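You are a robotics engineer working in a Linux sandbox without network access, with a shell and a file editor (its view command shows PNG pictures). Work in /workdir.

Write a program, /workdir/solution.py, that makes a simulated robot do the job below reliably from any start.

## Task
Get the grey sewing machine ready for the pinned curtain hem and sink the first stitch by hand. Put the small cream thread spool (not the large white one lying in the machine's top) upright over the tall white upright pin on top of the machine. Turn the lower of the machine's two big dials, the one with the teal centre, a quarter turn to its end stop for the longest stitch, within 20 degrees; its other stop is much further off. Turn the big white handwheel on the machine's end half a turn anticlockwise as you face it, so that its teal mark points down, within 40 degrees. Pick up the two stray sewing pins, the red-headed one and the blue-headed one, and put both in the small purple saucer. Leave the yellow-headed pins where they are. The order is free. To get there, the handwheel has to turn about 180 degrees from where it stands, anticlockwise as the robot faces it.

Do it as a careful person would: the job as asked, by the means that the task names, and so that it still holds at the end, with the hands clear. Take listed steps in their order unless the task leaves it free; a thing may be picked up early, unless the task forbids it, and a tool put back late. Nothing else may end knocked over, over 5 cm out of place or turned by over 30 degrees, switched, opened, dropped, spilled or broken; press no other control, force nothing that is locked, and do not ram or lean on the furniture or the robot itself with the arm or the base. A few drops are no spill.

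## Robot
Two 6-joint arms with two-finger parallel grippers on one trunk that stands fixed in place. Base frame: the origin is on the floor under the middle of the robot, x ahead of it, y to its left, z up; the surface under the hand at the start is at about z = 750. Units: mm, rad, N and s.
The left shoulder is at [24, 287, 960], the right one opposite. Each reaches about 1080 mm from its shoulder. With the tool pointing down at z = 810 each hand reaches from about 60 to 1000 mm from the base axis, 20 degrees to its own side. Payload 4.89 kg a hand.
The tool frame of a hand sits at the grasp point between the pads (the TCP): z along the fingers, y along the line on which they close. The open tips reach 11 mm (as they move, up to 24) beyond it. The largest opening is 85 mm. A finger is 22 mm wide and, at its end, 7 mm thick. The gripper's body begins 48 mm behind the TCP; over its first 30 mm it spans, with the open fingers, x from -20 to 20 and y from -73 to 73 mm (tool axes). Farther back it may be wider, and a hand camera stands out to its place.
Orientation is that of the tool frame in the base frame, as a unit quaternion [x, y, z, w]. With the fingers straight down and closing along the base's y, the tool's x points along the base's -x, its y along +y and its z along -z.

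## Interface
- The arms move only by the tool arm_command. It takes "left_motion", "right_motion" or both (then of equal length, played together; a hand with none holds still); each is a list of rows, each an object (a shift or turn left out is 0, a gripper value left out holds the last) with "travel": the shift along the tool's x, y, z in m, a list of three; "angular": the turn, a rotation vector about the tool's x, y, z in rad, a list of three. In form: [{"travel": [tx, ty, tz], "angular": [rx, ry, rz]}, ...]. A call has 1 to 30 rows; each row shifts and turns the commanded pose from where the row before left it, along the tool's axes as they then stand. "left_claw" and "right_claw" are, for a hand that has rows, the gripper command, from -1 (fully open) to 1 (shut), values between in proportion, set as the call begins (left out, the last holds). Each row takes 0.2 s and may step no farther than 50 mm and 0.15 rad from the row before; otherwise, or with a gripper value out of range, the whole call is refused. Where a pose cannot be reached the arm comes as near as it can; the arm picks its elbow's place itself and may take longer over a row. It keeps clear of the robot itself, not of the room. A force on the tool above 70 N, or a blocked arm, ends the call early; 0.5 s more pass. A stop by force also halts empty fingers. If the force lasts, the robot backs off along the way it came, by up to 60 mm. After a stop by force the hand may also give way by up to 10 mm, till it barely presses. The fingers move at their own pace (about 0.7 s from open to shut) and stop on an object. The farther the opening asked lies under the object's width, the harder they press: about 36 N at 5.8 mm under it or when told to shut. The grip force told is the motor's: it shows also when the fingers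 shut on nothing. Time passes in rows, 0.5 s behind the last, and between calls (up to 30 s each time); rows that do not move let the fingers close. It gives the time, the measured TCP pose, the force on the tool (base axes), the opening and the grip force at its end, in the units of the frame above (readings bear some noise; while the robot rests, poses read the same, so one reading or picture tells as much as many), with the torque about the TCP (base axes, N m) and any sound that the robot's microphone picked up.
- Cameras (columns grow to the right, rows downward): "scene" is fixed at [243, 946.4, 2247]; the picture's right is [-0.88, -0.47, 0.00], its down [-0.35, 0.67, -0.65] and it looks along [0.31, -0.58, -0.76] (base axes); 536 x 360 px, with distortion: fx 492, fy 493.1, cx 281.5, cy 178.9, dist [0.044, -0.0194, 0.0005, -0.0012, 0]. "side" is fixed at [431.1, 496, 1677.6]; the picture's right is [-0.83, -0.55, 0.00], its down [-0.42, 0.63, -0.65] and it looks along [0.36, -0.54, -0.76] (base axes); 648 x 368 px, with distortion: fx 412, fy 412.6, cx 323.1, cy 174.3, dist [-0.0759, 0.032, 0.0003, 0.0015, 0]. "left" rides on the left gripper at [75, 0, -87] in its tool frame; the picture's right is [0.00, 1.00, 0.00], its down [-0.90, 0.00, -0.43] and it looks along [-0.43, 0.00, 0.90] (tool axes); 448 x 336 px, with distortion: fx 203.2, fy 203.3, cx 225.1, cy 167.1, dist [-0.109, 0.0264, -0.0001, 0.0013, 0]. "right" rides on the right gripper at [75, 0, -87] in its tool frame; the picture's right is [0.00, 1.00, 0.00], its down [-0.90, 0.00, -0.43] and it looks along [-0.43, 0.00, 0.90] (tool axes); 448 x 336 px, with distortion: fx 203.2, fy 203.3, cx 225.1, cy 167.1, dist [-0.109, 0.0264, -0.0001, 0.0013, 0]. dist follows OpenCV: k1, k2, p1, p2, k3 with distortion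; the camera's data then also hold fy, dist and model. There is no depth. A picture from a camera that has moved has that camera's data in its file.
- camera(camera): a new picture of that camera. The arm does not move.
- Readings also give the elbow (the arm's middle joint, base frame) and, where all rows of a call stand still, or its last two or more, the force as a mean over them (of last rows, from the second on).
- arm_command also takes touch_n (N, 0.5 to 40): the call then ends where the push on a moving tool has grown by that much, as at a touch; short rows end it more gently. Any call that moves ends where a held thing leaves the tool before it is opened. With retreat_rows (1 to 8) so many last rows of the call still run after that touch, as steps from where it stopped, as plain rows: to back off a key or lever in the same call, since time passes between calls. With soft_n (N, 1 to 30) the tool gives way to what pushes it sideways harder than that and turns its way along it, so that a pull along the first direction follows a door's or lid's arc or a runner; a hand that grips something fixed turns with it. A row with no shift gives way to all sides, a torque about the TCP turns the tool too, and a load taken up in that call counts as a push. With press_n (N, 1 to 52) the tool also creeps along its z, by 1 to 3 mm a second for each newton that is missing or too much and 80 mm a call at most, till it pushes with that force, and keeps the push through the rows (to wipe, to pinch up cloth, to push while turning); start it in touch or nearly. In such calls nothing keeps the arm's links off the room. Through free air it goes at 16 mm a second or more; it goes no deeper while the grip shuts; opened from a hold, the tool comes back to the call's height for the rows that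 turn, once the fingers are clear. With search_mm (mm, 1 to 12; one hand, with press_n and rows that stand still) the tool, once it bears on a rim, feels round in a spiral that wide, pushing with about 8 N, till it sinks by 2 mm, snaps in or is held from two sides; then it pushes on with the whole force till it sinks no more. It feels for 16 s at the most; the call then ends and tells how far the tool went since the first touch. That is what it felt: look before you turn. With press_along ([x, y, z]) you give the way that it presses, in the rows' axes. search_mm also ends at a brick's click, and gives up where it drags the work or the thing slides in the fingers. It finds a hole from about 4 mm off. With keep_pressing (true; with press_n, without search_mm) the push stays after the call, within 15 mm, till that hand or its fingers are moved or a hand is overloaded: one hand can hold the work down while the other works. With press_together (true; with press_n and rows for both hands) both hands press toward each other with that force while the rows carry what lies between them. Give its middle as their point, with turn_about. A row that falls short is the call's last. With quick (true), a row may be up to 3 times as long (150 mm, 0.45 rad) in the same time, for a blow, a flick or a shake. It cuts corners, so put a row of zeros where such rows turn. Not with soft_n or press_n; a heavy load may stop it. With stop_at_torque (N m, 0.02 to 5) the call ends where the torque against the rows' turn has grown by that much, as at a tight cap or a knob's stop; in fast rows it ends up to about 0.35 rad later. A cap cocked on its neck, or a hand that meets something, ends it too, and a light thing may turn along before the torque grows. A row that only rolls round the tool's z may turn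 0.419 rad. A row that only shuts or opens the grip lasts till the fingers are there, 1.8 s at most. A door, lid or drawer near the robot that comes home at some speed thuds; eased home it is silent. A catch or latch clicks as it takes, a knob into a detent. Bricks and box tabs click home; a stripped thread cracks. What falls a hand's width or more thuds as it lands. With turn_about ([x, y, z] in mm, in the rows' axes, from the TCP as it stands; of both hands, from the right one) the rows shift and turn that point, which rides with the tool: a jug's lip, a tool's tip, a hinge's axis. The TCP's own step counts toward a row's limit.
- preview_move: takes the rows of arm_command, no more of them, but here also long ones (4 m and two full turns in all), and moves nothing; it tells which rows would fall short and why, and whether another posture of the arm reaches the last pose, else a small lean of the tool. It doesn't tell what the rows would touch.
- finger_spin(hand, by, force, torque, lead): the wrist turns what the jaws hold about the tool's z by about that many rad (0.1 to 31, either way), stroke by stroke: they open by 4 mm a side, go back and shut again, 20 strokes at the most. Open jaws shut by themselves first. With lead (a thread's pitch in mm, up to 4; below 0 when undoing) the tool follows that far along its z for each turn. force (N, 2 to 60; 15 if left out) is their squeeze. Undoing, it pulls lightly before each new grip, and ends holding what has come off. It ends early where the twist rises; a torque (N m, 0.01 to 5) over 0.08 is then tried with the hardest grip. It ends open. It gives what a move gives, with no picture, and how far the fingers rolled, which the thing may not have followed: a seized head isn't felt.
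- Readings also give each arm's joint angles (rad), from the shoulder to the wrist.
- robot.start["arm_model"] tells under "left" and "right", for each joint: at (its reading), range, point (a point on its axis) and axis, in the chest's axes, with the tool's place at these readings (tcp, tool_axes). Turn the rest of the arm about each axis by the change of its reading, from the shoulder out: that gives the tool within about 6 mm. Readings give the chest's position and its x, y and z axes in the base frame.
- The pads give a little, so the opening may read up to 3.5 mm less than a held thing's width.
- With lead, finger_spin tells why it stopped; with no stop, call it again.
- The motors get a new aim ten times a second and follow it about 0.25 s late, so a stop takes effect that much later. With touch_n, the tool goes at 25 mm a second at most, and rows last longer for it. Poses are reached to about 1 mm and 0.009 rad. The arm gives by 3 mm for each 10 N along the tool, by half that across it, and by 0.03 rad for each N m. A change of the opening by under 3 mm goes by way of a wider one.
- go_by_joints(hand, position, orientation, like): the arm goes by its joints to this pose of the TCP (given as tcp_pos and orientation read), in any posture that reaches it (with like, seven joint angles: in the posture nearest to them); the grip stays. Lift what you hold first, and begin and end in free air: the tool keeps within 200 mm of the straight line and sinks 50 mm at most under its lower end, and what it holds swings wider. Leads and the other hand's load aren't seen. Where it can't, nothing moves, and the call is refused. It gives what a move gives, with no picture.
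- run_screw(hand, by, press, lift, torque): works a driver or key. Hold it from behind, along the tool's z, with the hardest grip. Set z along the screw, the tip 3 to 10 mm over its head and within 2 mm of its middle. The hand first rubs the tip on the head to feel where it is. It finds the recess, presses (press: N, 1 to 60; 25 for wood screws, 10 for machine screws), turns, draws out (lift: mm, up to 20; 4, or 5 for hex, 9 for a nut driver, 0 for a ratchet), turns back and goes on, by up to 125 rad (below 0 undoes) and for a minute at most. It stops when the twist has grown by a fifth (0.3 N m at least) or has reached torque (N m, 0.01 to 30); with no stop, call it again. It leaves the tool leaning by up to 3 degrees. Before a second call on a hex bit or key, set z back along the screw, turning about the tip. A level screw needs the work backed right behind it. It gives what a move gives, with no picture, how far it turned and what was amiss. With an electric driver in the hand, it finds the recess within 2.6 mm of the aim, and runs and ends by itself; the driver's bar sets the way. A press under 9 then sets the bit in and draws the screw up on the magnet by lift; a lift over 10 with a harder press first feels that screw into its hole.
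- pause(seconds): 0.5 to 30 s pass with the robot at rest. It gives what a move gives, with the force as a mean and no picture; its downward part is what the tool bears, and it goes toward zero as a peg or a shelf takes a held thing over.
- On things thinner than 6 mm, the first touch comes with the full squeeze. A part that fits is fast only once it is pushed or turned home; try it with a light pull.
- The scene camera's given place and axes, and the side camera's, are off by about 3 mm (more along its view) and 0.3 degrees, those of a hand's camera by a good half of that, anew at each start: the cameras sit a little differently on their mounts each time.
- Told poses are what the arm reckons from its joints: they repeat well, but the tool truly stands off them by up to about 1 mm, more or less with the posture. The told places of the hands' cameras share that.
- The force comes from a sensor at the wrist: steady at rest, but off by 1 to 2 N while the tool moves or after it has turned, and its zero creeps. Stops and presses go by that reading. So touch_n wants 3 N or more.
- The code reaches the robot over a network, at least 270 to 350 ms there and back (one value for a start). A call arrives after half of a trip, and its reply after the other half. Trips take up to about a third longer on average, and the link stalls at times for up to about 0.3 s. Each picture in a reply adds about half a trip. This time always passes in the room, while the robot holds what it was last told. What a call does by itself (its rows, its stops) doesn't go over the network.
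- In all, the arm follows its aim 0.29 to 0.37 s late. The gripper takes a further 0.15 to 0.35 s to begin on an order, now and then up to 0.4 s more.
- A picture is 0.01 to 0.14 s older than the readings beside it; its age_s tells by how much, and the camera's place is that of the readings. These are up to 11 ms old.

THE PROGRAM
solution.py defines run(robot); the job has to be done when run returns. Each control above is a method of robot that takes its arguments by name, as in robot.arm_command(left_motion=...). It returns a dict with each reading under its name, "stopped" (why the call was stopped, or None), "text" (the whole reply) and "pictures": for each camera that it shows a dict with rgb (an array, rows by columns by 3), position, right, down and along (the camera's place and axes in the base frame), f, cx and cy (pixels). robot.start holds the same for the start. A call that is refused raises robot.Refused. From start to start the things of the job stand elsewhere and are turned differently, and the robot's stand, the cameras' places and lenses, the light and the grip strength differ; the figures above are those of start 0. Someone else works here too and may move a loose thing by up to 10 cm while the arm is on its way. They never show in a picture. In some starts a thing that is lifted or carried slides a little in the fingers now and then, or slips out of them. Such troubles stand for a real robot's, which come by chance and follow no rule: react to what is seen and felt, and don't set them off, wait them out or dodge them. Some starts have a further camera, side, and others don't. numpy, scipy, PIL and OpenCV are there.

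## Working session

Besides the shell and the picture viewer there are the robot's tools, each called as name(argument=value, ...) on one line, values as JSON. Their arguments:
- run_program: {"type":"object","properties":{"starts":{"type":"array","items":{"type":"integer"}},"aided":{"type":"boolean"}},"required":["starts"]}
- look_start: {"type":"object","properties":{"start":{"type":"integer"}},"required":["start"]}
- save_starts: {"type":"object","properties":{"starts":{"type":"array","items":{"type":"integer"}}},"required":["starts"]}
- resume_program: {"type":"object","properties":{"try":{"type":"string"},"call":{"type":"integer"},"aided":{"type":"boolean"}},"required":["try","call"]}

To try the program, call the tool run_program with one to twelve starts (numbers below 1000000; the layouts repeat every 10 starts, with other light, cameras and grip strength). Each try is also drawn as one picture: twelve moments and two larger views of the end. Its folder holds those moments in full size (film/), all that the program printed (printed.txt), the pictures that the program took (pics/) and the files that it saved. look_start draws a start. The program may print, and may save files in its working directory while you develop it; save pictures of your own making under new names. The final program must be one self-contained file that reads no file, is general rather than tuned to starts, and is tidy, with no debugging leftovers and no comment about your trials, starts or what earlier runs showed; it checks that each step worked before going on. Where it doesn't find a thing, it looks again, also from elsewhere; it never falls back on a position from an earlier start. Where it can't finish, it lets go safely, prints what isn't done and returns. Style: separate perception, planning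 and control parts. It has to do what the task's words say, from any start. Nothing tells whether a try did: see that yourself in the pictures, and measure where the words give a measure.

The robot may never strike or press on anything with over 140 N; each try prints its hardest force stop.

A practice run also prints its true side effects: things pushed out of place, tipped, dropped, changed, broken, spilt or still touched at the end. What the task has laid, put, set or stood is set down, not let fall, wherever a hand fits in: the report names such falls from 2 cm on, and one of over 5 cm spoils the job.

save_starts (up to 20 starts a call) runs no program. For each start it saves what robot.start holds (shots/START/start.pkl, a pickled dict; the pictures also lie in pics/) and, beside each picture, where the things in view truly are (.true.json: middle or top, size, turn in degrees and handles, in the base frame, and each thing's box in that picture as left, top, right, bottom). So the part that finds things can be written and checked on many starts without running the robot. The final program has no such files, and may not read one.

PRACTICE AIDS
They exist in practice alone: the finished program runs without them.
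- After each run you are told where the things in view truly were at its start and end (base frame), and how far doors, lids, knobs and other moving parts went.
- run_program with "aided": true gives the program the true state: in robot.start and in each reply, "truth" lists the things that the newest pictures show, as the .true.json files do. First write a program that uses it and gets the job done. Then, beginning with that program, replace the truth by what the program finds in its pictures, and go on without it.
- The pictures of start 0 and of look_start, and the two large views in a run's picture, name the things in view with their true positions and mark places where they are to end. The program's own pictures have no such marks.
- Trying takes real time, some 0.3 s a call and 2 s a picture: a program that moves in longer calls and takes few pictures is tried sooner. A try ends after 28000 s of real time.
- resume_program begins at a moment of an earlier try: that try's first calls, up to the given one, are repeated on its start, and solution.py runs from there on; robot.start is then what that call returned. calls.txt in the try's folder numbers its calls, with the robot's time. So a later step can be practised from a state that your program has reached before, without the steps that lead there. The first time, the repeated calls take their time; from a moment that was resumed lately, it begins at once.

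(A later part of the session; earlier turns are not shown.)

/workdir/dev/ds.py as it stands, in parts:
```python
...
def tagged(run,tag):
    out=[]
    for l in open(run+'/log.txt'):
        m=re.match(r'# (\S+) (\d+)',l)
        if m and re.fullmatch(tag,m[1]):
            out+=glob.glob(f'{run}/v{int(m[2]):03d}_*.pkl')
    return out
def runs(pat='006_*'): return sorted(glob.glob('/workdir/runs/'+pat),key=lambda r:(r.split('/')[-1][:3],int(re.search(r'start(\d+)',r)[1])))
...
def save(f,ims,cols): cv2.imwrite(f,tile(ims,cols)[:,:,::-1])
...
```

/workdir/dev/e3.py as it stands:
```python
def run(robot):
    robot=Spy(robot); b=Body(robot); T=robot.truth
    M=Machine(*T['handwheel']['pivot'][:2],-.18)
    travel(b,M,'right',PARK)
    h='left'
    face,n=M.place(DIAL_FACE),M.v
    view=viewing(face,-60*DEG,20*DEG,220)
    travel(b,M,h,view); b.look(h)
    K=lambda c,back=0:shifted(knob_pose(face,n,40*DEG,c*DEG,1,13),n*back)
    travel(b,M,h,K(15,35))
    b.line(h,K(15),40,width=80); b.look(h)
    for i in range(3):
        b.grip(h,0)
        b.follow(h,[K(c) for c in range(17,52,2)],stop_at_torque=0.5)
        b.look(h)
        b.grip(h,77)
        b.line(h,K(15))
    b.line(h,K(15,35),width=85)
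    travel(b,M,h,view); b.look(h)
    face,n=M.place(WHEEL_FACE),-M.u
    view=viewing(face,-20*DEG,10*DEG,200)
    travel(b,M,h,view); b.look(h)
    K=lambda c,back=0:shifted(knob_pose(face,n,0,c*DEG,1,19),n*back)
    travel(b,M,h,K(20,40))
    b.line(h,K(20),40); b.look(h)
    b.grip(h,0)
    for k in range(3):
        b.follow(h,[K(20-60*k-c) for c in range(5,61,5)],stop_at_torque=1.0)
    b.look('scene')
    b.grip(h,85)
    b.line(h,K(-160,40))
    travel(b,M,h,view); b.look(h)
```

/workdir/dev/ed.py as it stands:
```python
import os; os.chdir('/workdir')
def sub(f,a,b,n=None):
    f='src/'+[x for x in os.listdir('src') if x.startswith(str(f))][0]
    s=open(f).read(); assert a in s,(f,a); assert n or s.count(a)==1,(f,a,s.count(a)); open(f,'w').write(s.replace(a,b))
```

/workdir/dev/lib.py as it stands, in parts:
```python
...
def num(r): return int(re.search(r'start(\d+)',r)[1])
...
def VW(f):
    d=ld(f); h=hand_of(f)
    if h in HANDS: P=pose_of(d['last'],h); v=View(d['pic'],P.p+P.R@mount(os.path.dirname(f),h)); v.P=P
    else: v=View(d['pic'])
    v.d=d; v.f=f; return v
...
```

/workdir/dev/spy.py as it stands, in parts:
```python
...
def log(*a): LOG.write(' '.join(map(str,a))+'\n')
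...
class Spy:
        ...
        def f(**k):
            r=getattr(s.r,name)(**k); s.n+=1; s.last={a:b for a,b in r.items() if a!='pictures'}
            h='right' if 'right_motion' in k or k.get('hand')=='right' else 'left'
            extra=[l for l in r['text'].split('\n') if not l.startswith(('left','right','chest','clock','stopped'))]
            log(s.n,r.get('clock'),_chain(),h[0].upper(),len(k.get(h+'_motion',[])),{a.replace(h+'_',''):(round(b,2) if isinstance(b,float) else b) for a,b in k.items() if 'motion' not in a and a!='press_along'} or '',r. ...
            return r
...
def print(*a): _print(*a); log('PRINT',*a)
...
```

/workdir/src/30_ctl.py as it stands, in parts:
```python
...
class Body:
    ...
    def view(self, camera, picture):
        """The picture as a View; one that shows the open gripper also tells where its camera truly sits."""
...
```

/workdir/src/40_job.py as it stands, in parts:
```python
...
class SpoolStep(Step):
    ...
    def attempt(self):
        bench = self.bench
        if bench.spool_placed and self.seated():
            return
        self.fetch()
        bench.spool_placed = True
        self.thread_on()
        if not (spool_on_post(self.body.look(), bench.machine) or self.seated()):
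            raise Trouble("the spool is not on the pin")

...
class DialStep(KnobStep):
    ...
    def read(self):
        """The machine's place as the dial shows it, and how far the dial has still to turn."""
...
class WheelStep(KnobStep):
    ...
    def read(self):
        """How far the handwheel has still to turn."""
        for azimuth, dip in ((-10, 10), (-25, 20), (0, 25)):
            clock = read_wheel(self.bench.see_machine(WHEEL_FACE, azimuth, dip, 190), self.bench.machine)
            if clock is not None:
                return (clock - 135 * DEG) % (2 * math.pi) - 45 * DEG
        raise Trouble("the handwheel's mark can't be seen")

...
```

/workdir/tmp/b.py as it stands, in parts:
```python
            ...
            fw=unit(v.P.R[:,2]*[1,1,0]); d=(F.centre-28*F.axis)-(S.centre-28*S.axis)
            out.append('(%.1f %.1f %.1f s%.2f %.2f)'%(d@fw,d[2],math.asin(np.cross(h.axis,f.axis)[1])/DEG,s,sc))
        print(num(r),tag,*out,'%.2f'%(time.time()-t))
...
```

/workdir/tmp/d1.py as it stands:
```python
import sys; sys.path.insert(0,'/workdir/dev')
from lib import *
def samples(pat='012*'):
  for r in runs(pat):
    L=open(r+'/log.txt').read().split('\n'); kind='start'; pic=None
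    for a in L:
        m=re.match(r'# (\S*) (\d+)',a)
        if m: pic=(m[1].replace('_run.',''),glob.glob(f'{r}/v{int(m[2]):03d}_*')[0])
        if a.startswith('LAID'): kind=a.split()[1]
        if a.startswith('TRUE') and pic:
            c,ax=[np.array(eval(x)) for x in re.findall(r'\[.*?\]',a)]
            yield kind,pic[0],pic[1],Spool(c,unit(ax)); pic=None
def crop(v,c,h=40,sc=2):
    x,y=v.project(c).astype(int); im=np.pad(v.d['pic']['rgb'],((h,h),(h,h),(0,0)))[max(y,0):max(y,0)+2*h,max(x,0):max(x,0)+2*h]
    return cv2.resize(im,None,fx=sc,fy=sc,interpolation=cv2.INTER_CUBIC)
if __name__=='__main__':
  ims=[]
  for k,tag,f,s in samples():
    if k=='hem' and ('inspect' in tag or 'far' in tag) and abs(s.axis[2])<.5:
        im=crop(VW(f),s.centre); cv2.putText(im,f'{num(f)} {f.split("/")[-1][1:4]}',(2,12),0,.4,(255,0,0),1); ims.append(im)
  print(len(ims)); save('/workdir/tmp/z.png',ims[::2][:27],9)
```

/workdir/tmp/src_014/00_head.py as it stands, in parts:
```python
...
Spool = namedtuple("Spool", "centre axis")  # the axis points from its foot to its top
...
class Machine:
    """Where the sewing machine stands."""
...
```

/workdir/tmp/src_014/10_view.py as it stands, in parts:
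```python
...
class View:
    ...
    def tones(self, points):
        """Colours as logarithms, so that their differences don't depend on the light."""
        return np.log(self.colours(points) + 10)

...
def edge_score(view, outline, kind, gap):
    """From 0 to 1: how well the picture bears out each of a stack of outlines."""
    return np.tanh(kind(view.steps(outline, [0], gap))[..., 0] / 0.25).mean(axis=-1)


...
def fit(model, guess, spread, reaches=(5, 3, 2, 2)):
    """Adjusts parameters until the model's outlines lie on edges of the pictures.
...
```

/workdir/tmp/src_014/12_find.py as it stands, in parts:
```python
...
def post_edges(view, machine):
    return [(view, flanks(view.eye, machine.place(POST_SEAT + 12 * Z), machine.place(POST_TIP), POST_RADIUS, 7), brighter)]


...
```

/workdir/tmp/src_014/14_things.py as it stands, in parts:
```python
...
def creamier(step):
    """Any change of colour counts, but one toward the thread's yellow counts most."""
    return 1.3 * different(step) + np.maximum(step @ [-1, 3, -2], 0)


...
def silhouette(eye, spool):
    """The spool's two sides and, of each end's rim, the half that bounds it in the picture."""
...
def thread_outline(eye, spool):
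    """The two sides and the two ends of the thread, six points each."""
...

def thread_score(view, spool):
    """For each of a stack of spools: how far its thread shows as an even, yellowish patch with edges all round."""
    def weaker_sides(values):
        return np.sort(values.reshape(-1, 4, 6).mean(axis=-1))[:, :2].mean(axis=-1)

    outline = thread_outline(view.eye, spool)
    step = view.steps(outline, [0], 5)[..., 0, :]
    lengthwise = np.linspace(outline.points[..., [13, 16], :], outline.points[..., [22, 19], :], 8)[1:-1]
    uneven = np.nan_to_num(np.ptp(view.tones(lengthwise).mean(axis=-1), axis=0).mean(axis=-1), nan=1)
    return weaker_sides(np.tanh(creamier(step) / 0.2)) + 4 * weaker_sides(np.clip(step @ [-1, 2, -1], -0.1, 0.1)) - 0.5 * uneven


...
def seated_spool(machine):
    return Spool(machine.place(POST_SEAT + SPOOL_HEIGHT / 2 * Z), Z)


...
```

run_program(starts=[112,113,114,115,116,117,118,119,120,121,122,123])

```text
start 112: the program ran to its end; ended at 211 s after 93 calls; force stops 0; side effects: none; picture: runs/014_start112/film.png
truly, at the start (base frame, mm): thread spool middle [851.0, 134.0, 778.0], turned -130.0 degrees; upright spool pin top [772.0, -332.0, 1038.0], turned 170.0 degrees; stitch length dial middle [823.0, -241.0, 883.0], turned to 150.0 degrees (shut 0.0, open 240.0); handwheel middle [728.0, -289.0, 976.0], turned to 0.0 degrees (shut 0.0, open 360.0); small saucer middle [942.0, 225.0, 757.0], turned 69.0 degrees; monitor middle [535.0, -480.0, 962.0], turned 90.0 degrees; winder spindle middle [778.0, -284.0, 1043.0], turned to -0.0 degrees (shut 0.0, open 360.0); stitch width wheel middle [821.0, -286.0, 1022.0], turned to 50.0 degrees (shut 0.0, open 100.0); monitor power button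 middle [365.0, -445.0, 888.0], slid to -0.0 (shut 0.0, open 2.0); stitch dial middle [815.0, -240.0, 978.0], turned to 0.0 degrees (shut 0.0, open 180.0); large thread spool middle [862.0, -352.0, 1037.0], turned -100.0 degrees
truly, at the end (base frame, mm): thread spool middle [771.0, -332.0, 1066.0], turned 130.0 degrees; upright spool pin top [772.0, -332.0, 1038.0], turned 170.0 degrees; stitch length dial middle [823.0, -241.0, 883.0], turned to 239.8 degrees (shut 0.0, open 240.0); handwheel middle [728.0, -289.0, 976.0], turned to 183.4 degrees (shut 0.0, open 360.0); loose pin middle [947.0, 230.0, 755.0], turned 180.0 degrees; small saucer middle [941.0, 226.0, 757.0], turned 68.0 degrees; loose pin middle [948.0, 221.0, 755.0], turned -179.0 degrees; monitor middle [535.0, -480.0, 962.0], turned 90.0 degrees
truly, parts that move: stitch length dial turns from 0 (shut) to 240 (open) degrees: 150 at the start, 149.9 to 239.9 on the way, 239.8 at the end; handwheel turns from 0 (shut) to 360 (open) degrees: 0 at the start, 0 to 183.4 on the way, 183.4 at the end; winder spindle turns from 0 (shut) to 360 (open) degrees: -0 at the start, -0 to -0 on the way, -0 at the end; stitch width wheel turns from 0 (shut) to 100 (open) degrees: 50 at the start, 50 to 50 on the way, 50 at the end; monitor power button slides from 0 (shut) to 2 (open) mm: -0 at the start, -0 to -0 on the way, -0 at the end; stitch dial turns from 0 (shut) to 180 (open) degrees: 0 at the start, 0 to 0 on the way, 0 at the end; power switch turns from -14 (shut) to 14 (open) degrees: 14 at the start, 14 to 14 on the way, 14 at the end; needle position wheel turns from 0 (shut) to 100 (open) degrees: 50 at the start, 50 to 50 on the way, 50 at the end
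Done: the spool on its pin
Done: the stitch length dial at its stop
Done: the handwheel's mark pointing down
Done: both stray pins in the saucer

start 113: the program ran to its end; ended at 211 s after 93 calls; force stops 0; side effects: none; picture: runs/014_start113/film.png
truly, at the start (base frame, mm): thread spool middle [850.0, -10.0, 778.0], turned -89.0 degrees; upright spool pin top [822.0, -282.0, 1038.0], turned 170.0 degrees; stitch length dial middle [873.0, -191.0, 883.0], turned to 150.0 degrees (shut 0.0, open 240.0); handwheel middle [778.0, -239.0, 976.0], turned to 0.0 degrees (shut 0.0, open 360.0); small saucer middle [771.0, 67.0, 757.0], turned -150.0 degrees; monitor middle [585.0, -430.0, 962.0], turned 90.0 degrees; monitor power button middle [415.0, -395.0, 888.0], slid to -0.0 (shut 0.0, open 2.0)
truly, at the end (base frame, mm): thread spool middle [822.0, -282.0, 1066.0], turned -125.0 degrees; upright spool pin top [822.0, -282.0, 1038.0], turned 170.0 degrees; stitch length dial middle [873.0, -191.0, 883.0], turned to 240.0 degrees (shut 0.0, open 240.0); handwheel middle [778.0, -239.0, 976.0], turned to 186.5 degrees (shut 0.0, open 360.0); loose pin middle [810.0, -2.0, 755.0], turned 165.0 degrees; small saucer middle [804.0, -6.0, 757.0], turned -156.0 degrees; loose pin middle [808.0, -11.0, 755.0], turned 165.0 degrees; monitor middle [585.0, -430.0, 962.0], turned 90.0 degrees; monitor power button middle [415.0, -395.0, 888.0], slid to -0.0 (shut 0.0, open 2.0)
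truly, parts that move: stitch length dial turns from 0 (shut) to 240 (open) degrees: 150 at the start, 149.9 to 240 on the way, 240 at the end; handwheel turns from 0 (shut) to 360 (open) degrees: 0 at the start, 0 to 186.5 on the way, 186.5 at the end; monitor power button slides from 0 (shut) to 2 (open) mm: -0 at the start, -0 to -0 on the way, -0 at the end; winder spindle turns from 0 (shut) to 360 (open) degrees: -0 at the start, -0 to -0 on the way, 0 at the end; stitch dial turns from 0 (shut) to 180 (open) degrees: 0 at the start, 0 to 0 on the way, 0 at the end; stitch width wheel turns from 0 (shut) to 100 (open) degrees: 50 at the start, 50 to 50 on the way, 50 at the end; needle position wheel turns from 0 (shut) to 100 (open) degrees: 50 at the start, 50 to 50 on the way, 50 at the end; thread tension wheel turns from 0 (shut) to 100 (open) degrees: 50 at the start, 50 to 50 on the way, 50 at the end
Done: the spool on its pin
Done: the stitch length dial at its stop
Done: the handwheel's mark pointing down
Done: both stray pins in the saucer

start 114: the program ran to its end; ended at 359 s after 155 calls; force stops 0; side effects: none; picture: runs/014_start114/film.png
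truly, at the start (base frame, mm): thread spool middle [900.0, 200.0, 778.0], turned 48.0 degrees; upright spool pin top [822.0, -282.0, 1038.0], turned 170.0 degrees; stitch length dial middle [873.0, -191.0, 883.0], turned to 150.0 degrees (shut 0.0, open 240.0); handwheel middle [778.0, -239.0, 976.0], turned to 0.0 degrees (shut 0.0, open 360.0); small saucer middle [742.0, 144.0, 757.0], turned -125.0 degrees; monitor middle [585.0, -430.0, 962.0], turned 90.0 degrees; monitor power button middle [415.0, -395.0, 888.0], slid to -0.0 (shut 0.0, open 2.0); winder spindle middle [828.0, -234.0, 1043.0], turned to -0.0 degrees (shut 0.0, open 360.0)
truly, at the end (base frame, mm): thread spool middle [822.0, -282.0, 1066.0], turned -51.0 degrees; upright spool pin top [822.0, -282.0, 1038.0], turned 170.0 degrees; stitch length dial middle [873.0, -191.0, 883.0], turned to 239.9 degrees (shut 0.0, open 240.0); handwheel middle [778.0, -239.0, 976.0], turned to 184.3 degrees (shut 0.0, open 360.0); loose pin middle [745.0, 138.0, 755.0], turned 165.0 degrees; small saucer middle [742.0, 144.0, 757.0], turned -125.0 degrees; loose pin middle [748.0, 147.0, 755.0], turned 165.0 degrees; monitor middle [585.0, -430.0, 962.0], turned 90.0 degrees; monitor power button middle [415.0, -395.0, 888.0], slid to -0.0 (shut 0.0, open 2.0)
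truly, parts that move: stitch length dial turns from 0 (shut) to 240 (open) degrees: 150 at the start, 150 to 239.9 on the way, 239.9 at the end; handwheel turns from 0 (shut) to 360 (open) degrees: 0 at the start, 0 to 184.3 on the way, 184.3 at the end; monitor power button slides from 0 (shut) to 2 (open) mm: -0 at the start, -0 to -0 on the way, -0 at the end; winder spindle turns from 0 (shut) to 360 (open) degrees: -0 at the start, -0 to -0 on the way, -0 at the end; stitch dial turns from 0 (shut) to 180 (open) degrees: 0 at the start, 0 to 0 on the way, 0 at the end; stitch width wheel turns from 0 (shut) to 100 (open) degrees: 50 at the start, 50 to 50 on the way, 50 at the end; needle position wheel turns from 0 (shut) to 100 (open) degrees: 50 at the start, 50 to 50 on the way, 50 at the end; thread tension wheel turns from 0 (shut) to 100 (open) degrees: 50 at the start, 50 to 50 on the way, 50 at the end
Working on the spool on its pin: the spool is not on the pin
Working on the spool on its pin: the spool is nowhere to be seen
Working on the spool on its pin: the spool is nowhere to be seen
Not done: the spool on its pin, since the spool is nowhere to be seen
Done: the stitch length dial at its stop
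Done: the handwheel's mark pointing down
Done: both stray pins in the saucer

start 115: the program ran to its end; ended at 208 s after 89 calls; force stops 0; side effects: none; picture: runs/014_start115/film.png
truly, at the start (base frame, mm): thread spool middle [876.0, 120.0, 778.0], turned 111.0 degrees; upright spool pin top [822.0, -282.0, 1038.0], turned 170.0 degrees; stitch length dial middle [873.0, -191.0, 883.0], turned to 150.0 degrees (shut 0.0, open 240.0); handwheel middle [778.0, -239.0, 976.0], turned to 0.0 degrees (shut 0.0, open 360.0); small saucer middle [704.0, -24.0, 757.0], turned 172.0 degrees; monitor middle [585.0, -430.0, 962.0], turned 90.0 degrees; monitor power button middle [415.0, -395.0, 888.0], slid to -0.0 (shut 0.0, open 2.0)
truly, at the end (base frame, mm): thread spool middle [822.0, -282.0, 1066.0], turned 16.0 degrees; upright spool pin top [822.0, -282.0, 1038.0], turned 170.0 degrees; stitch length dial middle [873.0, -191.0, 883.0], turned to 239.8 degrees (shut 0.0, open 240.0); handwheel middle [778.0, -239.0, 976.0], turned to 185.3 degrees (shut 0.0, open 360.0); loose pin middle [697.0, -24.0, 755.0], turned -30.0 degrees; small saucer middle [704.0, -24.0, 757.0], turned 172.0 degrees; loose pin middle [711.0, -22.0, 755.0], turned 150.0 degrees; monitor middle [585.0, -430.0, 962.0], turned 90.0 degrees
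truly, parts that move: stitch length dial turns from 0 (shut) to 240 (open) degrees: 150 at the start, 150 to 239.9 on the way, 239.8 at the end; handwheel turns from 0 (shut) to 360 (open) degrees: 0 at the start, 0 to 185.3 on the way, 185.3 at the end; monitor power button slides from 0 (shut) to 2 (open) mm: -0 at the start, -0 to -0 on the way, -0 at the end; stitch dial turns from 0 (shut) to 180 (open) degrees: 0 at the start, 0 to 0 on the way, 0 at the end; stitch width wheel turns from 0 (shut) to 100 (open) degrees: 50 at the start, 50 to 50 on the way, 50 at the end; needle position wheel turns from 0 (shut) to 100 (open) degrees: 50 at the start, 50 to 50 on the way, 50 at the end; thread tension wheel turns from 0 (shut) to 100 (open) degrees: 50 at the start, 50 to 50 on the way, 50 at the end; reverse lever slides from 0 (shut) to 13 (open) mm: -0 at the start, -0 to -0 on the way, -0 at the end
Done: the spool on its pin
Done: the stitch length dial at its stop
Done: the handwheel's mark pointing down
Done: both stray pins in the saucer

start 116: the program ran to its end; ended at 202 s after 89 calls; force stops 0; side effects: none; picture: runs/014_start116/film.png
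truly, at the start (base frame, mm): thread spool middle [799.0, 120.0, 778.0], turned 153.0 degrees; upright spool pin top [822.0, -282.0, 1038.0], turned 170.0 degrees; stitch length dial middle [873.0, -191.0, 883.0], turned to 150.0 degrees (shut 0.0, open 240.0); handwheel middle [778.0, -239.0, 976.0], turned to 0.0 degrees (shut 0.0, open 360.0); small saucer middle [710.0, -33.0, 757.0], turned 14.0 degrees; monitor middle [585.0, -430.0, 962.0], turned 90.0 degrees; monitor power button middle [415.0, -395.0, 888.0], slid to -0.0 (shut 0.0, open 2.0)
truly, at the end (base frame, mm): thread spool middle [822.0, -282.0, 1066.0], turned 53.0 degrees; upright spool pin top [822.0, -282.0, 1038.0], turned 170.0 degrees; stitch length dial middle [873.0, -191.0, 883.0], turned to 239.4 degrees (shut 0.0, open 240.0); handwheel middle [778.0, -239.0, 976.0], turned to 184.5 degrees (shut 0.0, open 360.0); loose pin middle [711.0, -38.0, 755.0], turned 151.0 degrees; small saucer middle [710.0, -33.0, 757.0], turned 14.0 degrees; loose pin middle [715.0, -31.0, 755.0], turned 150.0 degrees; monitor middle [585.0, -430.0, 962.0], turned 90.0 degrees; monitor power button middle [415.0, -395.0, 888.0], slid to -0.0 (shut 0.0, open 2.0)
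truly, parts that move: stitch length dial turns from 0 (shut) to 240 (open) degrees: 150 at the start, 149.9 to 239.4 on the way, 239.4 at the end; handwheel turns from 0 (shut) to 360 (open) degrees: 0 at the start, 0 to 184.5 on the way, 184.5 at the end; monitor power button slides from 0 (shut) to 2 (open) mm: -0 at the start, -0 to -0 on the way, -0 at the end; winder spindle turns from 0 (shut) to 360 (open) degrees: -0 at the start, -0 to -0 on the way, 0 at the end; stitch dial turns from 0 (shut) to 180 (open) degrees: 0 at the start, 0 to 0 on the way, 0 at the end; stitch width wheel turns from 0 (shut) to 100 (open) degrees: 50 at the start, 50 to 50 on the way, 50 at the end; needle position wheel turns from 0 (shut) to 100 (open) degrees: 50 at the start, 50 to 50 on the way, 50 at the end; thread tension wheel turns from 0 (shut) to 100 (open) degrees: 50 at the start, 50 to 50 on the way, 50 at the end
Done: the spool on its pin
Done: the stitch length dial at its stop
Done: the handwheel's mark pointing down
Done: both stray pins in the saucer

start 117: the program ran to its end; ended at 256 s after 103 calls; force stops 0; side effects: none; picture: runs/014_start117/film.png
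truly, at the start (base frame, mm): thread spool middle [859.0, 66.0, 778.0], turned -145.0 degrees; upright spool pin top [872.0, -282.0, 1038.0], turned 170.0 degrees; stitch length dial middle [923.0, -191.0, 883.0], turned to 150.0 degrees (shut 0.0, open 240.0); handwheel middle [828.0, -239.0, 976.0], turned to 0.0 degrees (shut 0.0, open 360.0); small saucer middle [948.0, 118.0, 757.0], turned 62.0 degrees; monitor middle [635.0, -430.0, 962.0], turned 90.0 degrees; monitor power button middle [465.0, -395.0, 888.0], slid to -0.0 (shut 0.0, open 2.0)
truly, at the end (base frame, mm): thread spool middle [872.0, -282.0, 1066.0], turned 134.0 degrees; upright spool pin top [872.0, -282.0, 1038.0], turned 170.0 degrees; stitch length dial middle [923.0, -191.0, 883.0], turned to 240.0 degrees (shut 0.0, open 240.0); handwheel middle [828.0, -239.0, 976.0], turned to 184.1 degrees (shut 0.0, open 360.0); loose pin middle [887.0, 123.0, 755.0], turned 165.0 degrees; small saucer middle [883.0, 128.0, 757.0], turned 62.0 degrees; loose pin middle [889.0, 132.0, 755.0], turned 165.0 degrees
truly, parts that move: stitch length dial turns from 0 (shut) to 240 (open) degrees: 150 at the start, 150 to 240 on the way, 240 at the end; handwheel turns from 0 (shut) to 360 (open) degrees: 0 at the start, 0 to 184.1 on the way, 184.1 at the end; monitor power button slides from 0 (shut) to 2 (open) mm: -0 at the start, -0 to -0 on the way, -0 at the end; winder spindle turns from 0 (shut) to 360 (open) degrees: -0 at the start, -0 to -0 on the way, 0 at the end; stitch dial turns from 0 (shut) to 180 (open) degrees: 0 at the start, 0 to 0 on the way, 0 at the end; stitch width wheel turns from 0 (shut) to 100 (open) degrees: 50 at the start, 50 to 50 on the way, 50 at the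 end; needle position wheel turns from 0 (shut) to 100 (open) degrees: 50 at the start, 50 to 50 on the way, 50 at the end; thread tension wheel turns from 0 (shut) to 100 (open) degrees: 50 at the start, 50 to 50 on the way, 50 at the end
Done: the spool on its pin
Done: the stitch length dial at its stop
Done: the handwheel's mark pointing down
Done: both stray pins in the saucer

start 118: the program ran to its end; ended at 273 s after 124 calls; force stops 0; side effects: none; picture: runs/014_start118/film.png
truly, at the start (base frame, mm): thread spool middle [831.0, -44.0, 778.0], turned -77.0 degrees; upright spool pin top [772.0, -332.0, 1038.0], turned 170.0 degrees; stitch length dial middle [823.0, -241.0, 883.0], turned to 150.0 degrees (shut 0.0, open 240.0); handwheel middle [728.0, -289.0, 976.0], turned to 0.0 degrees (shut 0.0, open 360.0); small saucer middle [745.0, 46.0, 757.0], turned -84.0 degrees; monitor middle [535.0, -480.0, 962.0], turned 90.0 degrees; winder spindle middle [778.0, -284.0, 1043.0], turned to -0.0 degrees (shut 0.0, open 360.0); monitor power button middle [365.0, -445.0, 888.0], slid to -0.0 (shut 0.0, open 2.0); stitch width wheel middle [821.0, -286.0, 1022.0], turned to 50.0 degrees (shut 0.0, open 100.0); stitch dial middle [815.0, -240.0, 978.0], turned to 0.0 degrees (shut 0.0, open 180.0)
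truly, at the end (base frame, mm): thread spool middle [1014.0, -95.0, 780.0], turned -103.0 degrees; upright spool pin top [772.0, -332.0, 1038.0], turned 170.0 degrees; stitch length dial middle [823.0, -241.0, 883.0], turned to 240.0 degrees (shut 0.0, open 240.0); handwheel middle [728.0, -289.0, 976.0], turned to 190.0 degrees (shut 0.0, open 360.0); loose pin middle [750.0, 50.0, 755.0], turned 164.0 degrees; small saucer middle [745.0, 46.0, 757.0], turned -84.0 degrees; loose pin middle [748.0, 41.0, 755.0], turned 163.0 degrees; monitor middle [535.0, -480.0, 962.0], turned 90.0 degrees
truly, parts that move: stitch length dial turns from 0 (shut) to 240 (open) degrees: 150 at the start, 149.8 to 240 on the way, 240 at the end; handwheel turns from 0 (shut) to 360 (open) degrees: 0 at the start, 0 to 190 on the way, 190 at the end; winder spindle turns from 0 (shut) to 360 (open) degrees: -0 at the start, -0 to -0 on the way, -0 at the end; monitor power button slides from 0 (shut) to 2 (open) mm: -0 at the start, -0 to -0 on the way, -0 at the end; stitch width wheel turns from 0 (shut) to 100 (open) degrees: 50 at the start, 50 to 50 on the way, 50 at the end; stitch dial turns from 0 (shut) to 180 (open) degrees: 0 at the start, 0 to 0 on the way, 0 at the end; needle position wheel turns from 0 (shut) to 100 (open) degrees: 50 at the start, 50 to 50 on the way, 50 at the end; thread tension wheel turns from 0 (shut) to 100 (open) degrees: 50 at the start, 50 to 50 on the way, 50 at the end
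Working on the spool on its pin: it slipped from the fingers
Working on the spool on its pin: the spool is out of reach
Working on the spool on its pin: the spool is out of reach
Working on the spool on its pin: the spool is out of reach
Working on the spool on its pin: the spool is out of reach
Working on the spool on its pin: the spool is out of reach
Working on the spool on its pin: the spool is out of reach
Working on the spool on its pin: the spool is out of reach
Not done: the spool on its pin, since the spool is out of reach
Done: the stitch length dial at its stop
Done: the handwheel's mark pointing down
Done: both stray pins in the saucer

start 119: the program ran to its end; ended at 208 s after 95 calls; force stops 0; side effects: none; picture: runs/014_start119/film.png
truly, at the start (base frame, mm): thread spool middle [716.0, 179.0, 778.0], turned 138.0 degrees; upright spool pin top [822.0, -332.0, 1038.0], turned 170.0 degrees; stitch length dial middle [873.0, -241.0, 883.0], turned to 150.0 degrees (shut 0.0, open 240.0); handwheel middle [778.0, -289.0, 976.0], turned to 0.0 degrees (shut 0.0, open 360.0); small saucer middle [921.0, 132.0, 757.0], turned -158.0 degrees
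truly, at the end (base frame, mm): thread spool middle [822.0, -332.0, 1066.0], turned 23.0 degrees; upright spool pin top [822.0, -332.0, 1038.0], turned 170.0 degrees; stitch length dial middle [873.0, -241.0, 883.0], turned to 240.0 degrees (shut 0.0, open 240.0); handwheel middle [778.0, -289.0, 976.0], turned to 184.1 degrees (shut 0.0, open 360.0); loose pin middle [850.0, 188.0, 755.0], turned 180.0 degrees; small saucer middle [846.0, 184.0, 757.0], turned -155.0 degrees; loose pin middle [850.0, 180.0, 755.0], turned -180.0 degrees
truly, parts that move: stitch length dial turns from 0 (shut) to 240 (open) degrees: 150 at the start, 150 to 240 on the way, 240 at the end; handwheel turns from 0 (shut) to 360 (open) degrees: 0 at the start, 0 to 184.1 on the way, 184.1 at the end; stitch dial turns from 0 (shut) to 180 (open) degrees: 0 at the start, 0 to 0 on the way, 0 at the end; stitch width wheel turns from 0 (shut) to 100 (open) degrees: 50 at the start, 50 to 50 on the way, 50 at the end; power switch turns from -14 (shut) to 14 (open) degrees: 14 at the start, 14 to 14 on the way, 14 at the end; needle position wheel turns from 0 (shut) to 100 (open) degrees: 50 at the start, 50 to 50 on the way, 50 at the end; thread tension wheel turns from 0 (shut) to 100 (open) degrees: 50 at the start, 50 to 50 on the way, 50 at the end; winder spindle turns from 0 (shut) to 360 (open) degrees: -0 at the start, -0 to -0 on the way, 0 at the end
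Done: the spool on its pin
Done: the stitch length dial at its stop
Done: the handwheel's mark pointing down
Done: both stray pins in the saucer

start 120: the program ran to its end; ended at 211 s after 91 calls; force stops 0; side effects: none; picture: runs/014_start120/film.png
truly, at the start (base frame, mm): thread spool middle [826.0, 1.0, 778.0], turned 138.0 degrees; upright spool pin top [822.0, -282.0, 1038.0], turned 170.0 degrees; stitch length dial middle [873.0, -191.0, 883.0], turned to 150.0 degrees (shut 0.0, open 240.0); handwheel middle [778.0, -239.0, 976.0], turned to 0.0 degrees (shut 0.0, open 360.0); small saucer middle [727.0, 45.0, 757.0], turned 98.0 degrees
truly, at the end (base frame, mm): thread spool middle [822.0, -282.0, 1066.0], turned 52.0 degrees; upright spool pin top [822.0, -282.0, 1038.0], turned 170.0 degrees; stitch length dial middle [873.0, -191.0, 883.0], turned to 240.0 degrees (shut 0.0, open 240.0); handwheel middle [778.0, -239.0, 976.0], turned to 186.4 degrees (shut 0.0, open 360.0); loose pin middle [733.0, 49.0, 755.0], turned 165.0 degrees; small saucer middle [727.0, 45.0, 757.0], turned 98.0 degrees; loose pin middle [730.0, 39.0, 755.0], turned 166.0 degrees; monitor middle [585.0, -430.0, 962.0], turned 90.0 degrees; monitor power button middle [415.0, -395.0, 888.0], slid to -0.0 (shut 0.0, open 2.0)
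truly, parts that move: stitch length dial turns from 0 (shut) to 240 (open) degrees: 150 at the start, 149.9 to 240 on the way, 240 at the end; handwheel turns from 0 (shut) to 360 (open) degrees: 0 at the start, 0 to 186.4 on the way, 186.4 at the end; monitor power button slides from 0 (shut) to 2 (open) mm: -0 at the start, -0 to -0 on the way, -0 at the end; winder spindle turns from 0 (shut) to 360 (open) degrees: -0 at the start, -0 to -0 on the way, 0 at the end; stitch dial turns from 0 (shut) to 180 (open) degrees: 0 at the start, 0 to 0 on the way, 0 at the end; stitch width wheel turns from 0 (shut) to 100 (open) degrees: 50 at the start, 50 to 50 on the way, 50 at the end; needle position wheel turns from 0 (shut) to 100 (open) degrees: 50 at the start, 50 to 50 on the way, 50 at the end; thread tension wheel turns from 0 (shut) to 100 (open) degrees: 50 at the start, 50 to 50 on the way, 50 at the end
Done: the spool on its pin
Done: the stitch length dial at its stop
Done: the handwheel's mark pointing down
Done: both stray pins in the saucer

start 121: the program ran to its end; ended at 207 s after 87 calls; force stops 0; side effects: none; picture: runs/014_start121/film.png
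truly, at the start (base frame, mm): thread spool middle [681.0, 14.0, 778.0], turned 91.0 degrees; upright spool pin top [722.0, -382.0, 1038.0], turned 170.0 degrees; stitch length dial middle [773.0, -291.0, 883.0], turned to 150.0 degrees (shut 0.0, open 240.0); handwheel middle [678.0, -339.0, 976.0], turned to 0.0 degrees (shut 0.0, open 360.0); small saucer middle [598.0, 104.0, 757.0], turned 163.0 degrees; winder spindle middle [728.0, -334.0, 1043.0], turned to -0.0 degrees (shut 0.0, open 360.0); monitor middle [485.0, -530.0, 962.0], turned 90.0 degrees; stitch width wheel middle [771.0, -336.0, 1022.0], turned to 50.0 degrees (shut 0.0, open 100.0); stitch dial middle [765.0, -290.0, 978.0], turned to 0.0 degrees (shut 0.0, open 180.0); large thread spool middle [812.0, -402.0, 1037.0], turned -100.0 degrees; monitor power button middle [315.0, -495.0, 888.0], slid to -0.0 (shut 0.0, open 2.0)
truly, at the end (base frame, mm): thread spool middle [722.0, -382.0, 1066.0], turned -19.0 degrees; upright spool pin top [722.0, -382.0, 1038.0], turned 170.0 degrees; stitch length dial middle [773.0, -291.0, 883.0], turned to 239.7 degrees (shut 0.0, open 240.0); handwheel middle [678.0, -339.0, 976.0], turned to 185.5 degrees (shut 0.0, open 360.0); loose pin middle [603.0, 108.0, 755.0], turned 165.0 degrees; small saucer middle [598.0, 104.0, 757.0], turned 163.0 degrees; loose pin middle [601.0, 99.0, 755.0], turned 165.0 degrees; monitor middle [485.0, -530.0, 962.0], turned 90.0 degrees
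truly, parts that move: stitch length dial turns from 0 (shut) to 240 (open) degrees: 150 at the start, 149.7 to 240 on the way, 239.7 at the end; handwheel turns from 0 (shut) to 360 (open) degrees: 0 at the start, -0.1 to 185.5 on the way, 185.5 at the end; winder spindle turns from 0 (shut) to 360 (open) degrees: -0 at the start, -0 to -0 on the way, 0 at the end; stitch width wheel turns from 0 (shut) to 100 (open) degrees: 50 at the start, 50 to 50 on the way, 50 at the end; stitch dial turns from 0 (shut) to 180 (open) degrees: 0 at the start, 0 to 0 on the way, 0 at the end; monitor power button slides from 0 (shut) to 2 (open) mm: -0 at the start, -0 to -0 on the way, -0 at the end; needle position wheel turns from 0 (shut) to 100 (open) degrees: 50 at the start, 50 to 50 on the way, 50 at the end; thread tension wheel turns from 0 (shut) to 100 (open) degrees: 50 at the start, 50 to 50 on the way, 50 at the end
Done: the spool on its pin
Done: the stitch length dial at its stop
Done: the handwheel's mark pointing down
Done: both stray pins in the saucer

start 122: the program ran to its end; ended at 193 s after 85 calls; force stops 0; side effects: none; picture: runs/014_start122/film.png
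truly, at the start (base frame, mm): thread spool middle [851.0, 134.0, 778.0], turned -130.0 degrees; upright spool pin top [772.0, -332.0, 1038.0], turned 170.0 degrees; stitch length dial middle [823.0, -241.0, 883.0], turned to 150.0 degrees (shut 0.0, open 240.0); handwheel middle [728.0, -289.0, 976.0], turned to 0.0 degrees (shut 0.0, open 360.0); small saucer middle [942.0, 225.0, 757.0], turned 69.0 degrees; monitor middle [535.0, -480.0, 962.0], turned 90.0 degrees; winder spindle middle [779.0, -283.0, 1043.0], turned to -0.0 degrees (shut 0.0, open 360.0)
truly, at the end (base frame, mm): thread spool middle [772.0, -332.0, 1066.0], turned 135.0 degrees; upright spool pin top [772.0, -332.0, 1038.0], turned 170.0 degrees; stitch length dial middle [823.0, -241.0, 883.0], turned to 239.8 degrees (shut 0.0, open 240.0); handwheel middle [728.0, -289.0, 976.0], turned to 183.3 degrees (shut 0.0, open 360.0); loose pin middle [946.0, 231.0, 755.0], turned 180.0 degrees; small saucer middle [941.0, 226.0, 757.0], turned 68.0 degrees; loose pin middle [946.0, 222.0, 755.0], turned -179.0 degrees; monitor middle [535.0, -480.0, 962.0], turned 90.0 degrees
truly, parts that move: stitch length dial turns from 0 (shut) to 240 (open) degrees: 150 at the start, 149.9 to 239.8 on the way, 239.8 at the end; handwheel turns from 0 (shut) to 360 (open) degrees: 0 at the start, 0 to 183.3 on the way, 183.3 at the end; winder spindle turns from 0 (shut) to 360 (open) degrees: -0 at the start, -0 to -0 on the way, -0 at the end; stitch dial turns from 0 (shut) to 180 (open) degrees: 0 at the start, 0 to 0 on the way, 0 at the end; stitch width wheel turns from 0 (shut) to 100 (open) degrees: 50 at the start, 50 to 50 on the way, 50 at the end; needle position wheel turns from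 0 (shut) to 100 (open) degrees: 50 at the start, 50 to 50 on the way, 50 at the end; speed slider slides from 0 (shut) to 44 (open) mm: 22 at the start, 22 to 22 on the way, 22 at the end; thread tension wheel turns from 0 (shut) to 100 (open) degrees: 50 at the start, 50 to 50 on the way, 50 at the end
Done: the spool on its pin
Done: the stitch length dial at its stop
Done: the handwheel's mark pointing down
Done: both stray pins in the saucer

start 123: the program ran to its end; ended at 201 s after 90 calls; force stops 0; side effects: none; picture: runs/014_start123/film.png
truly, at the start (base frame, mm): thread spool middle [850.0, -10.0, 778.0], turned -89.0 degrees; upright spool pin top [822.0, -282.0, 1038.0], turned 170.0 degrees; stitch length dial middle [873.0, -191.0, 883.0], turned to 150.0 degrees (shut 0.0, open 240.0); handwheel middle [778.0, -239.0, 976.0], turned to 0.0 degrees (shut 0.0, open 360.0); small saucer middle [771.0, 67.0, 757.0], turned -150.0 degrees; monitor middle [585.0, -430.0, 962.0], turned 90.0 degrees; monitor power button middle [415.0, -395.0, 888.0], slid to -0.0 (shut 0.0, open 2.0)
truly, at the end (base frame, mm): thread spool middle [821.0, -282.0, 1066.0], turned -134.0 degrees; upright spool pin top [822.0, -282.0, 1038.0], turned 170.0 degrees; stitch length dial middle [873.0, -191.0, 883.0], turned to 239.8 degrees (shut 0.0, open 240.0); handwheel middle [778.0, -239.0, 976.0], turned to 183.5 degrees (shut 0.0, open 360.0); loose pin middle [754.0, -24.0, 755.0], turned 150.0 degrees; small saucer middle [752.0, -18.0, 757.0], turned -148.0 degrees; loose pin middle [759.0, -16.0, 755.0], turned 150.0 degrees; monitor middle [585.0, -430.0, 962.0], turned 90.0 degrees; monitor power button middle [415.0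, -395.0, 888.0], slid to -0.0 (shut 0.0, open 2.0)
truly, parts that move: stitch length dial turns from 0 (shut) to 240 (open) degrees: 150 at the start, 150 to 239.9 on the way, 239.8 at the end; handwheel turns from 0 (shut) to 360 (open) degrees: 0 at the start, 0 to 183.5 on the way, 183.5 at the end; monitor power button slides from 0 (shut) to 2 (open) mm: -0 at the start, -0 to -0 on the way, -0 at the end; stitch dial turns from 0 (shut) to 180 (open) degrees: 0 at the start, 0 to 0 on the way, 0 at the end; stitch width wheel turns from 0 (shut) to 100 (open) degrees: 50 at the start, 50 to 50 on the way, 50 at the end; needle position wheel turns from 0 (shut) to 100 (open) degrees: 50 at the start, 50 to 50 on the way, 50 at the end; thread tension wheel turns from 0 (shut) to 100 (open) degrees: 50 at the start, 50 to 50 on the way, 50 at the end; reverse lever slides from 0 (shut) to 13 (open) mm: -0 at the start, -0 to -0 on the way, -0 at the end
Done: the spool on its pin
Done: the stitch length dial at its stop
Done: the handwheel's mark pointing down
Done: both stray pins in the saucer
```

```bash
cd /workdir; grep -E "^#|spool|PRINT|right_way|STOP" runs/014_start118/log.txt | sed -n 8,30p | cut -c1-220; cd tmp; cat > e2.py <<'E'
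from d1 import *
ims=[]; np.set_printoptions(precision=2,suppress=True,linewidth=150)
for r in runs('014*')+runs('013*')+runs('010*'):
    L=open(r+'/log.txt').read().split('\n')
    for i,a in enumerate(L):
        m=re.search(r'find_machine  M\((.*)\)',a)
        if m: x,y,z,w=map(float,m[1].split()); M=Machine(x,y,w,z)
        if a.startswith('#'): f=glob.glob(f'{r}/v{int(a.split()[2 if a[2]!=" " else 1]):03d}_*')[0]
        if 'spool_on_post' in a:
            v=VW(f); seated=seated_spool(M).centre
            off, support = fit(lambda off: [(v, silhouette(v.eye, Spool(seated + off, Z)), different)],np.zeros(3), np.array([1.5, 1.5, 5]), (4, 2, 2))
            print(f[-26:-9],a[-5:],off,'%.2f %.2f'%(support,edge_score(*post_edges(v, M)[0], gap=4)),end=' | ' if len(ims)%2==0 else '\n'); ims.append((num(r),crop(v,seated,45,3)))
ims=[i for n,i in ims if n in(114,118)]+[crop(VW(f),np.array([1014,-95,780]),45,3) for f in tagged('/workdir/runs/014_start118','inspect')[1:3]]
save('z.png',ims,5)
E
OMP_NUM_THREADS=1 python3 e2.py
```

```text
# fetch.take.last_look 12 
     spool  [[830.01, -43.42, 778.0], [0.0, 0.0, 1.0]]
16 43.6 thread_on.hover.go R 19  [808.7, -160.3, 1146.5] F [0.1, 0.4, -0.1] T [-0.05, 0.0, -0.01] w 0.0 21.7 STOP 14 (right hand): the held thing left the tool ['heard: thud']
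PRINT Working on the spool on its pin: it slipped from the fingers
# seated.see 18 
     spool_on_post  False
# fetch.seek.scan.see 20 
     spool  None
# fetch.seek.scan.see 22 
     spool  None
# fetch.seek.scan.see 24 
     spool  None
# fetch.seek.scan.see 26 
     spool  None
# fetch.seek.scan.see 28 
     spool  None
# fetch.seek.scan.see 30 
     spool  None
# fetch.seek.scan.see 32 
     spool  [[1016.03, -96.78, 778.0], [0.0, 0.0, 1.0]]
# fetch.seek.inspect.see 34 
     spool  [[1014.0, -96.31, 778.0], [0.0, 0.0, 1.0]]
# fetch.tell_ends 35 
14_start112/v024_  True [-1.76 -0.56 -0.86] 0.82 0.13 | 14_start113/v026_  True [-0.94  1.36  0.37] 0.75 0.16
14_start114/v024_ False [-0.67 -0.61  0.72] 0.33 0.13 | 14_start114/v026_ False [ 0.73 -0.05  0.08] 0.50 0.24
14_start115/v024_  True [0.08 0.74 0.12] 0.64 0.15 | 14_start116/v024_  True [-0.29 -0.29  0.39] 0.78 0.14
14_start117/v032_  True [ 1.74 -1.05 -0.22] 0.79 0.20 | 14_start118/v018_ False [ 1.1   0.81 -0.53] 0.46 0.99
14_start119/v024_  True [-1.47 -0.85 -2.1 ] 0.91 0.10 | 14_start120/v026_  True [-0.34 -1.04 -0.7 ] 0.78 0.17
14_start121/v026_  True [-0.32 -0.62 -0.7 ] 0.72 0.19 | 14_start122/v024_  True [-1.79 -1.67 -0.57] 0.75 0.16
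14_start123/v023_  True [-1.47 -0.16 -1.3 ] 0.80 0.10 | 013_start20/v019_ False [-0.18  0.35 -2.09] 0.61 0.99
013_start20/v057_  True [-0.05 -0.46 -0.72] 0.86 0.10 | 013_start21/v019_ False [ 1.13  1.15 -2.26] 0.44 0.67
013_start21/v056_  True [-2.5  -1.35 -0.88] 0.78 0.14 | 013_start22/v020_ False [ 0.63  0.53 -2.41] 0.55 0.98
013_start22/v071_  True [ 0.27  0.67 -0.6 ] 0.78 0.09 | 013_start23/v019_ False [-0.42  0.03 -3.61] 0.59 0.99
013_start23/v112_  True [-0.06 -0.83 -1.8 ] 0.94 0.14 | 013_start24/v019_ False [-0.35  0.12 -1.27] 0.58 0.95
013_start24/v057_  True [ 2.13 -0.02  0.12] 0.72 0.14 | 013_start25/v020_ False [ 0.21  0.2  -1.21] 0.51 0.99
013_start25/v075_  True [ 1.78 -0.46 -0.02] 0.84 0.11 | 013_start26/v020_ False [-0.13  0.35 -2.48] 0.59 0.99
013_start26/v055_  True [-0.71 -0.75 -1.25] 0.75 0.17 | 013_start27/v019_ False [ 0.49  0.32 -3.18] 0.61 0.99
013_start27/v054_  True [ 1.56 -0.75 -1.8 ] 0.94 0.11 | 013_start28/v019_ False [ 1.28  1.17 -0.46] 0.57 0.89
013_start29/v020_ False [-0.22  0.45 -2.85] 0.52 0.99 | 013_start29/v048_ False [-0.01  0.6  -2.51] 0.54 0.99
013_start29/v076_ False [ 0.59  0.34 -2.63] 0.54 0.99 | 013_start29/v117_  True [ 1.16 -0.5  -1.08] 0.90 0.14
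013_start30/v019_ False [-0.08  0.28 -1.83] 0.57 0.95 | 013_start30/v057_  True [ 1.36  0.26 -0.77] 0.77 0.14
013_start31/v019_ False [ 0.12  0.88 -2.69] 0.58 0.99 | 013_start31/v053_  True [ 1.28 -0.22 -1.03] 0.82 0.11
10_start100/v026_  True [ 0.36 -0.94 -0.29] 0.80 0.21 | 10_start101/v028_  True [-1.9  -0.74 -2.12] 0.75 0.12
10_start102/v023_  True [-0.48  0.11 -0.69] 0.81 0.17 | 10_start103/v023_  True [ 1.62 -0.36  0.29] 0.83 0.13
10_start104/v043_  True [-0.13  0.26 -0.78] 0.78 0.14 | 10_start105/v024_  True [ 0.08 -0.89 -1.63] 0.83 0.12
10_start106/v024_  True [ 0.45  0.81 -0.05] 0.80 0.07 | 10_start107/v025_  True [ 1.27 -0.31 -0.94] 0.92 0.13
10_start108/v033_  True [ 0.62 -0.54 -0.65] 0.75 0.20 | 10_start110/v023_  True [ 1.36 -0.74 -1.32] 0.86 0.10
```

View /workdir/tmp/z.png

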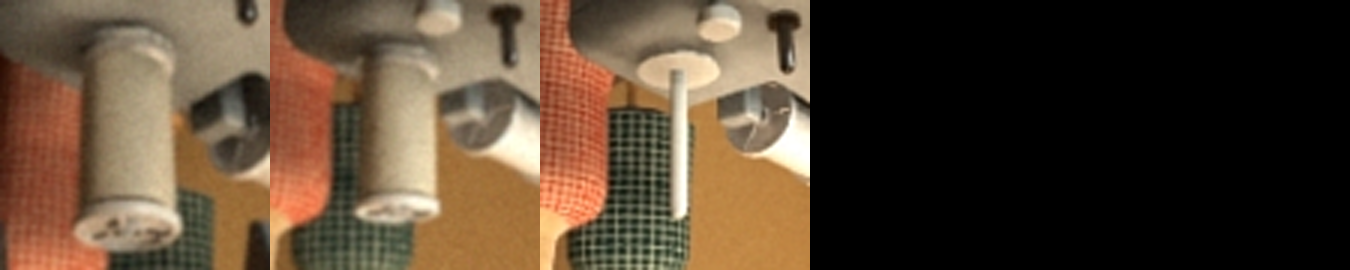

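```bash
cd /workdir; grep -E "right_way" runs/014_start118/log.txt | cut -c1-220 | head -3; python3 - <<'E'
import sys; sys.path.insert(0,'dev')
from ed import *
sub(14,'''def thread_score(view, spool):''','''def unevenness(view, thread):
    """How much the light varies along the thread, between the two ends of its outline."""
    lengthwise = np.linspace(thread.points[..., [13, 16], :], thread.points[..., [22, 19], :], 8)[1:-1]
    return np.nan_to_num(np.ptp(view.tones(lengthwise).mean(axis=-1), axis=0).mean(axis=-1), nan=1)


def thread_score(view, spool):''')
sub(14,'''    lengthwise = np.linspace(outline.points[..., [13, 16], :], outline.points[..., [22, 19], :], 8)[1:-1]
    uneven = np.nan_to_num(np.ptp(view.tones(lengthwise).mean(axis=-1), axis=0).mean(axis=-1), nan=1)
    return weaker_sides(np.tanh(creamier(step) / 0.2)) + 4 * weaker_sides(np.clip(step @ [-1, 2, -1], -0.1, 0.1)) - 0.5 * uneven
''','''    edged, yellow = np.tanh(creamier(step) / 0.2), np.clip(step @ [-1, 2, -1], -0.1, 0.1)
    return weaker_sides(edged) + 4 * weaker_sides(yellow) - 0.5 * unevenness(view, outline)
''')
E
cd tmp; python3 - <<'E'
s=open('e2.py').read()
s=s.replace("            print(f[-26","            Q.append((edge_score(*post_edges(v, M)[0], gap=4),support,unevenness(v,thread_outline(v.eye,seated_spool(M))),unevenness(v,thread_outline(v.eye,Spool(seated-12*Z,Z))),thread_score(v,seated_spool(M))[0]))\n            (f[-26").replace(",end=' | ' if len(ims)%2==0 else '\\n'","").replace("ims=[]; np","Q=[]; ims=[]; np")
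s=s[:s.index('ims=[i for')]+'''Q=np.array(Q)
for m in(Q[:,0]<.45,Q[:,0]>.45): print(np.quantile(Q[m],[0,.1,.5,.9,1],axis=0))
save('z.png',[VW(f'/workdir/runs/014_start118/v0{n}_right.pkl').d['pic']['rgb'] for n in(32,34)],2)'''
open('e3.py','w').write(s)
E
OMP_NUM_THREADS=1 python3 e3.py; cat r.py
```

```text
     right_way_round  [[1014.0, -96.31, 778.0], [0.0, 0.0, 1.0]]
     right_way_round  [[1013.85, -96.53, 778.0], [0.0, 0.0, 1.0]]
     right_way_round  [[1013.88, -96.71, 778.0], [0.0, 0.0, 1.0]]
[[0.07 0.33 0.08 0.09 0.67]
 [0.1  0.72 0.1  0.11 0.72]
 [0.14 0.79 0.13 0.14 0.89]
 [0.2  0.91 0.16 0.2  0.94]
 [0.24 0.94 0.23 0.39 1.05]]
[[ 0.67  0.44  0.51  0.64 -0.05]
 [ 0.91  0.48  0.6   0.67 -0.03]
 [ 0.99  0.57  0.75  0.75  0.06]
 [ 0.99  0.6   0.84  0.81  0.14]
 [ 0.99  0.61  0.89  0.86  0.16]]
import sys,time; sys.path[:0]=['/workdir/dev','/workdir/tmp']
from lib import *
class Rb: pass
def bench_for(n):
    rb=Rb(); rb.start=ld(f'/workdir/shots/{n}/start.pkl')
    for h in HANDS: rb.start[h+'_joint angles']=np.insert(PARKED,2,0)
    b=Bench(Body(rb)); b.machine=trueM(n); b.park=lambda:None; return b
if __name__=='__main__':
  b=bench_for(0); S=SpoolStep(b)
  for x,y in[(914,-56),(797,-36),(784,270),(900,100),(700,-100),(830,-110),(950,250),(650,100)]:
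    o=''
    for az in range(0,180,15):
        b.body.hand='right'; sp=Spool(np.array([x,y,764.5]),heading(az*DEG))
        try:
            P,d=S.plan_grip(sp); h=S.holding(sp,P[1]); ok=d or any(b.room(b.body.hand).choose(spool_settings(h,s,20),60) for s in free_spots(b.machine,[]))
            o+=' %s%+03d%s'%(b.body.hand[0],round(-math.asin(h.axis[0])/DEG),'D' if d else 't' if ok else '!')
        except OutOfReach: o+=' -----'
    print(x,y,o)
```

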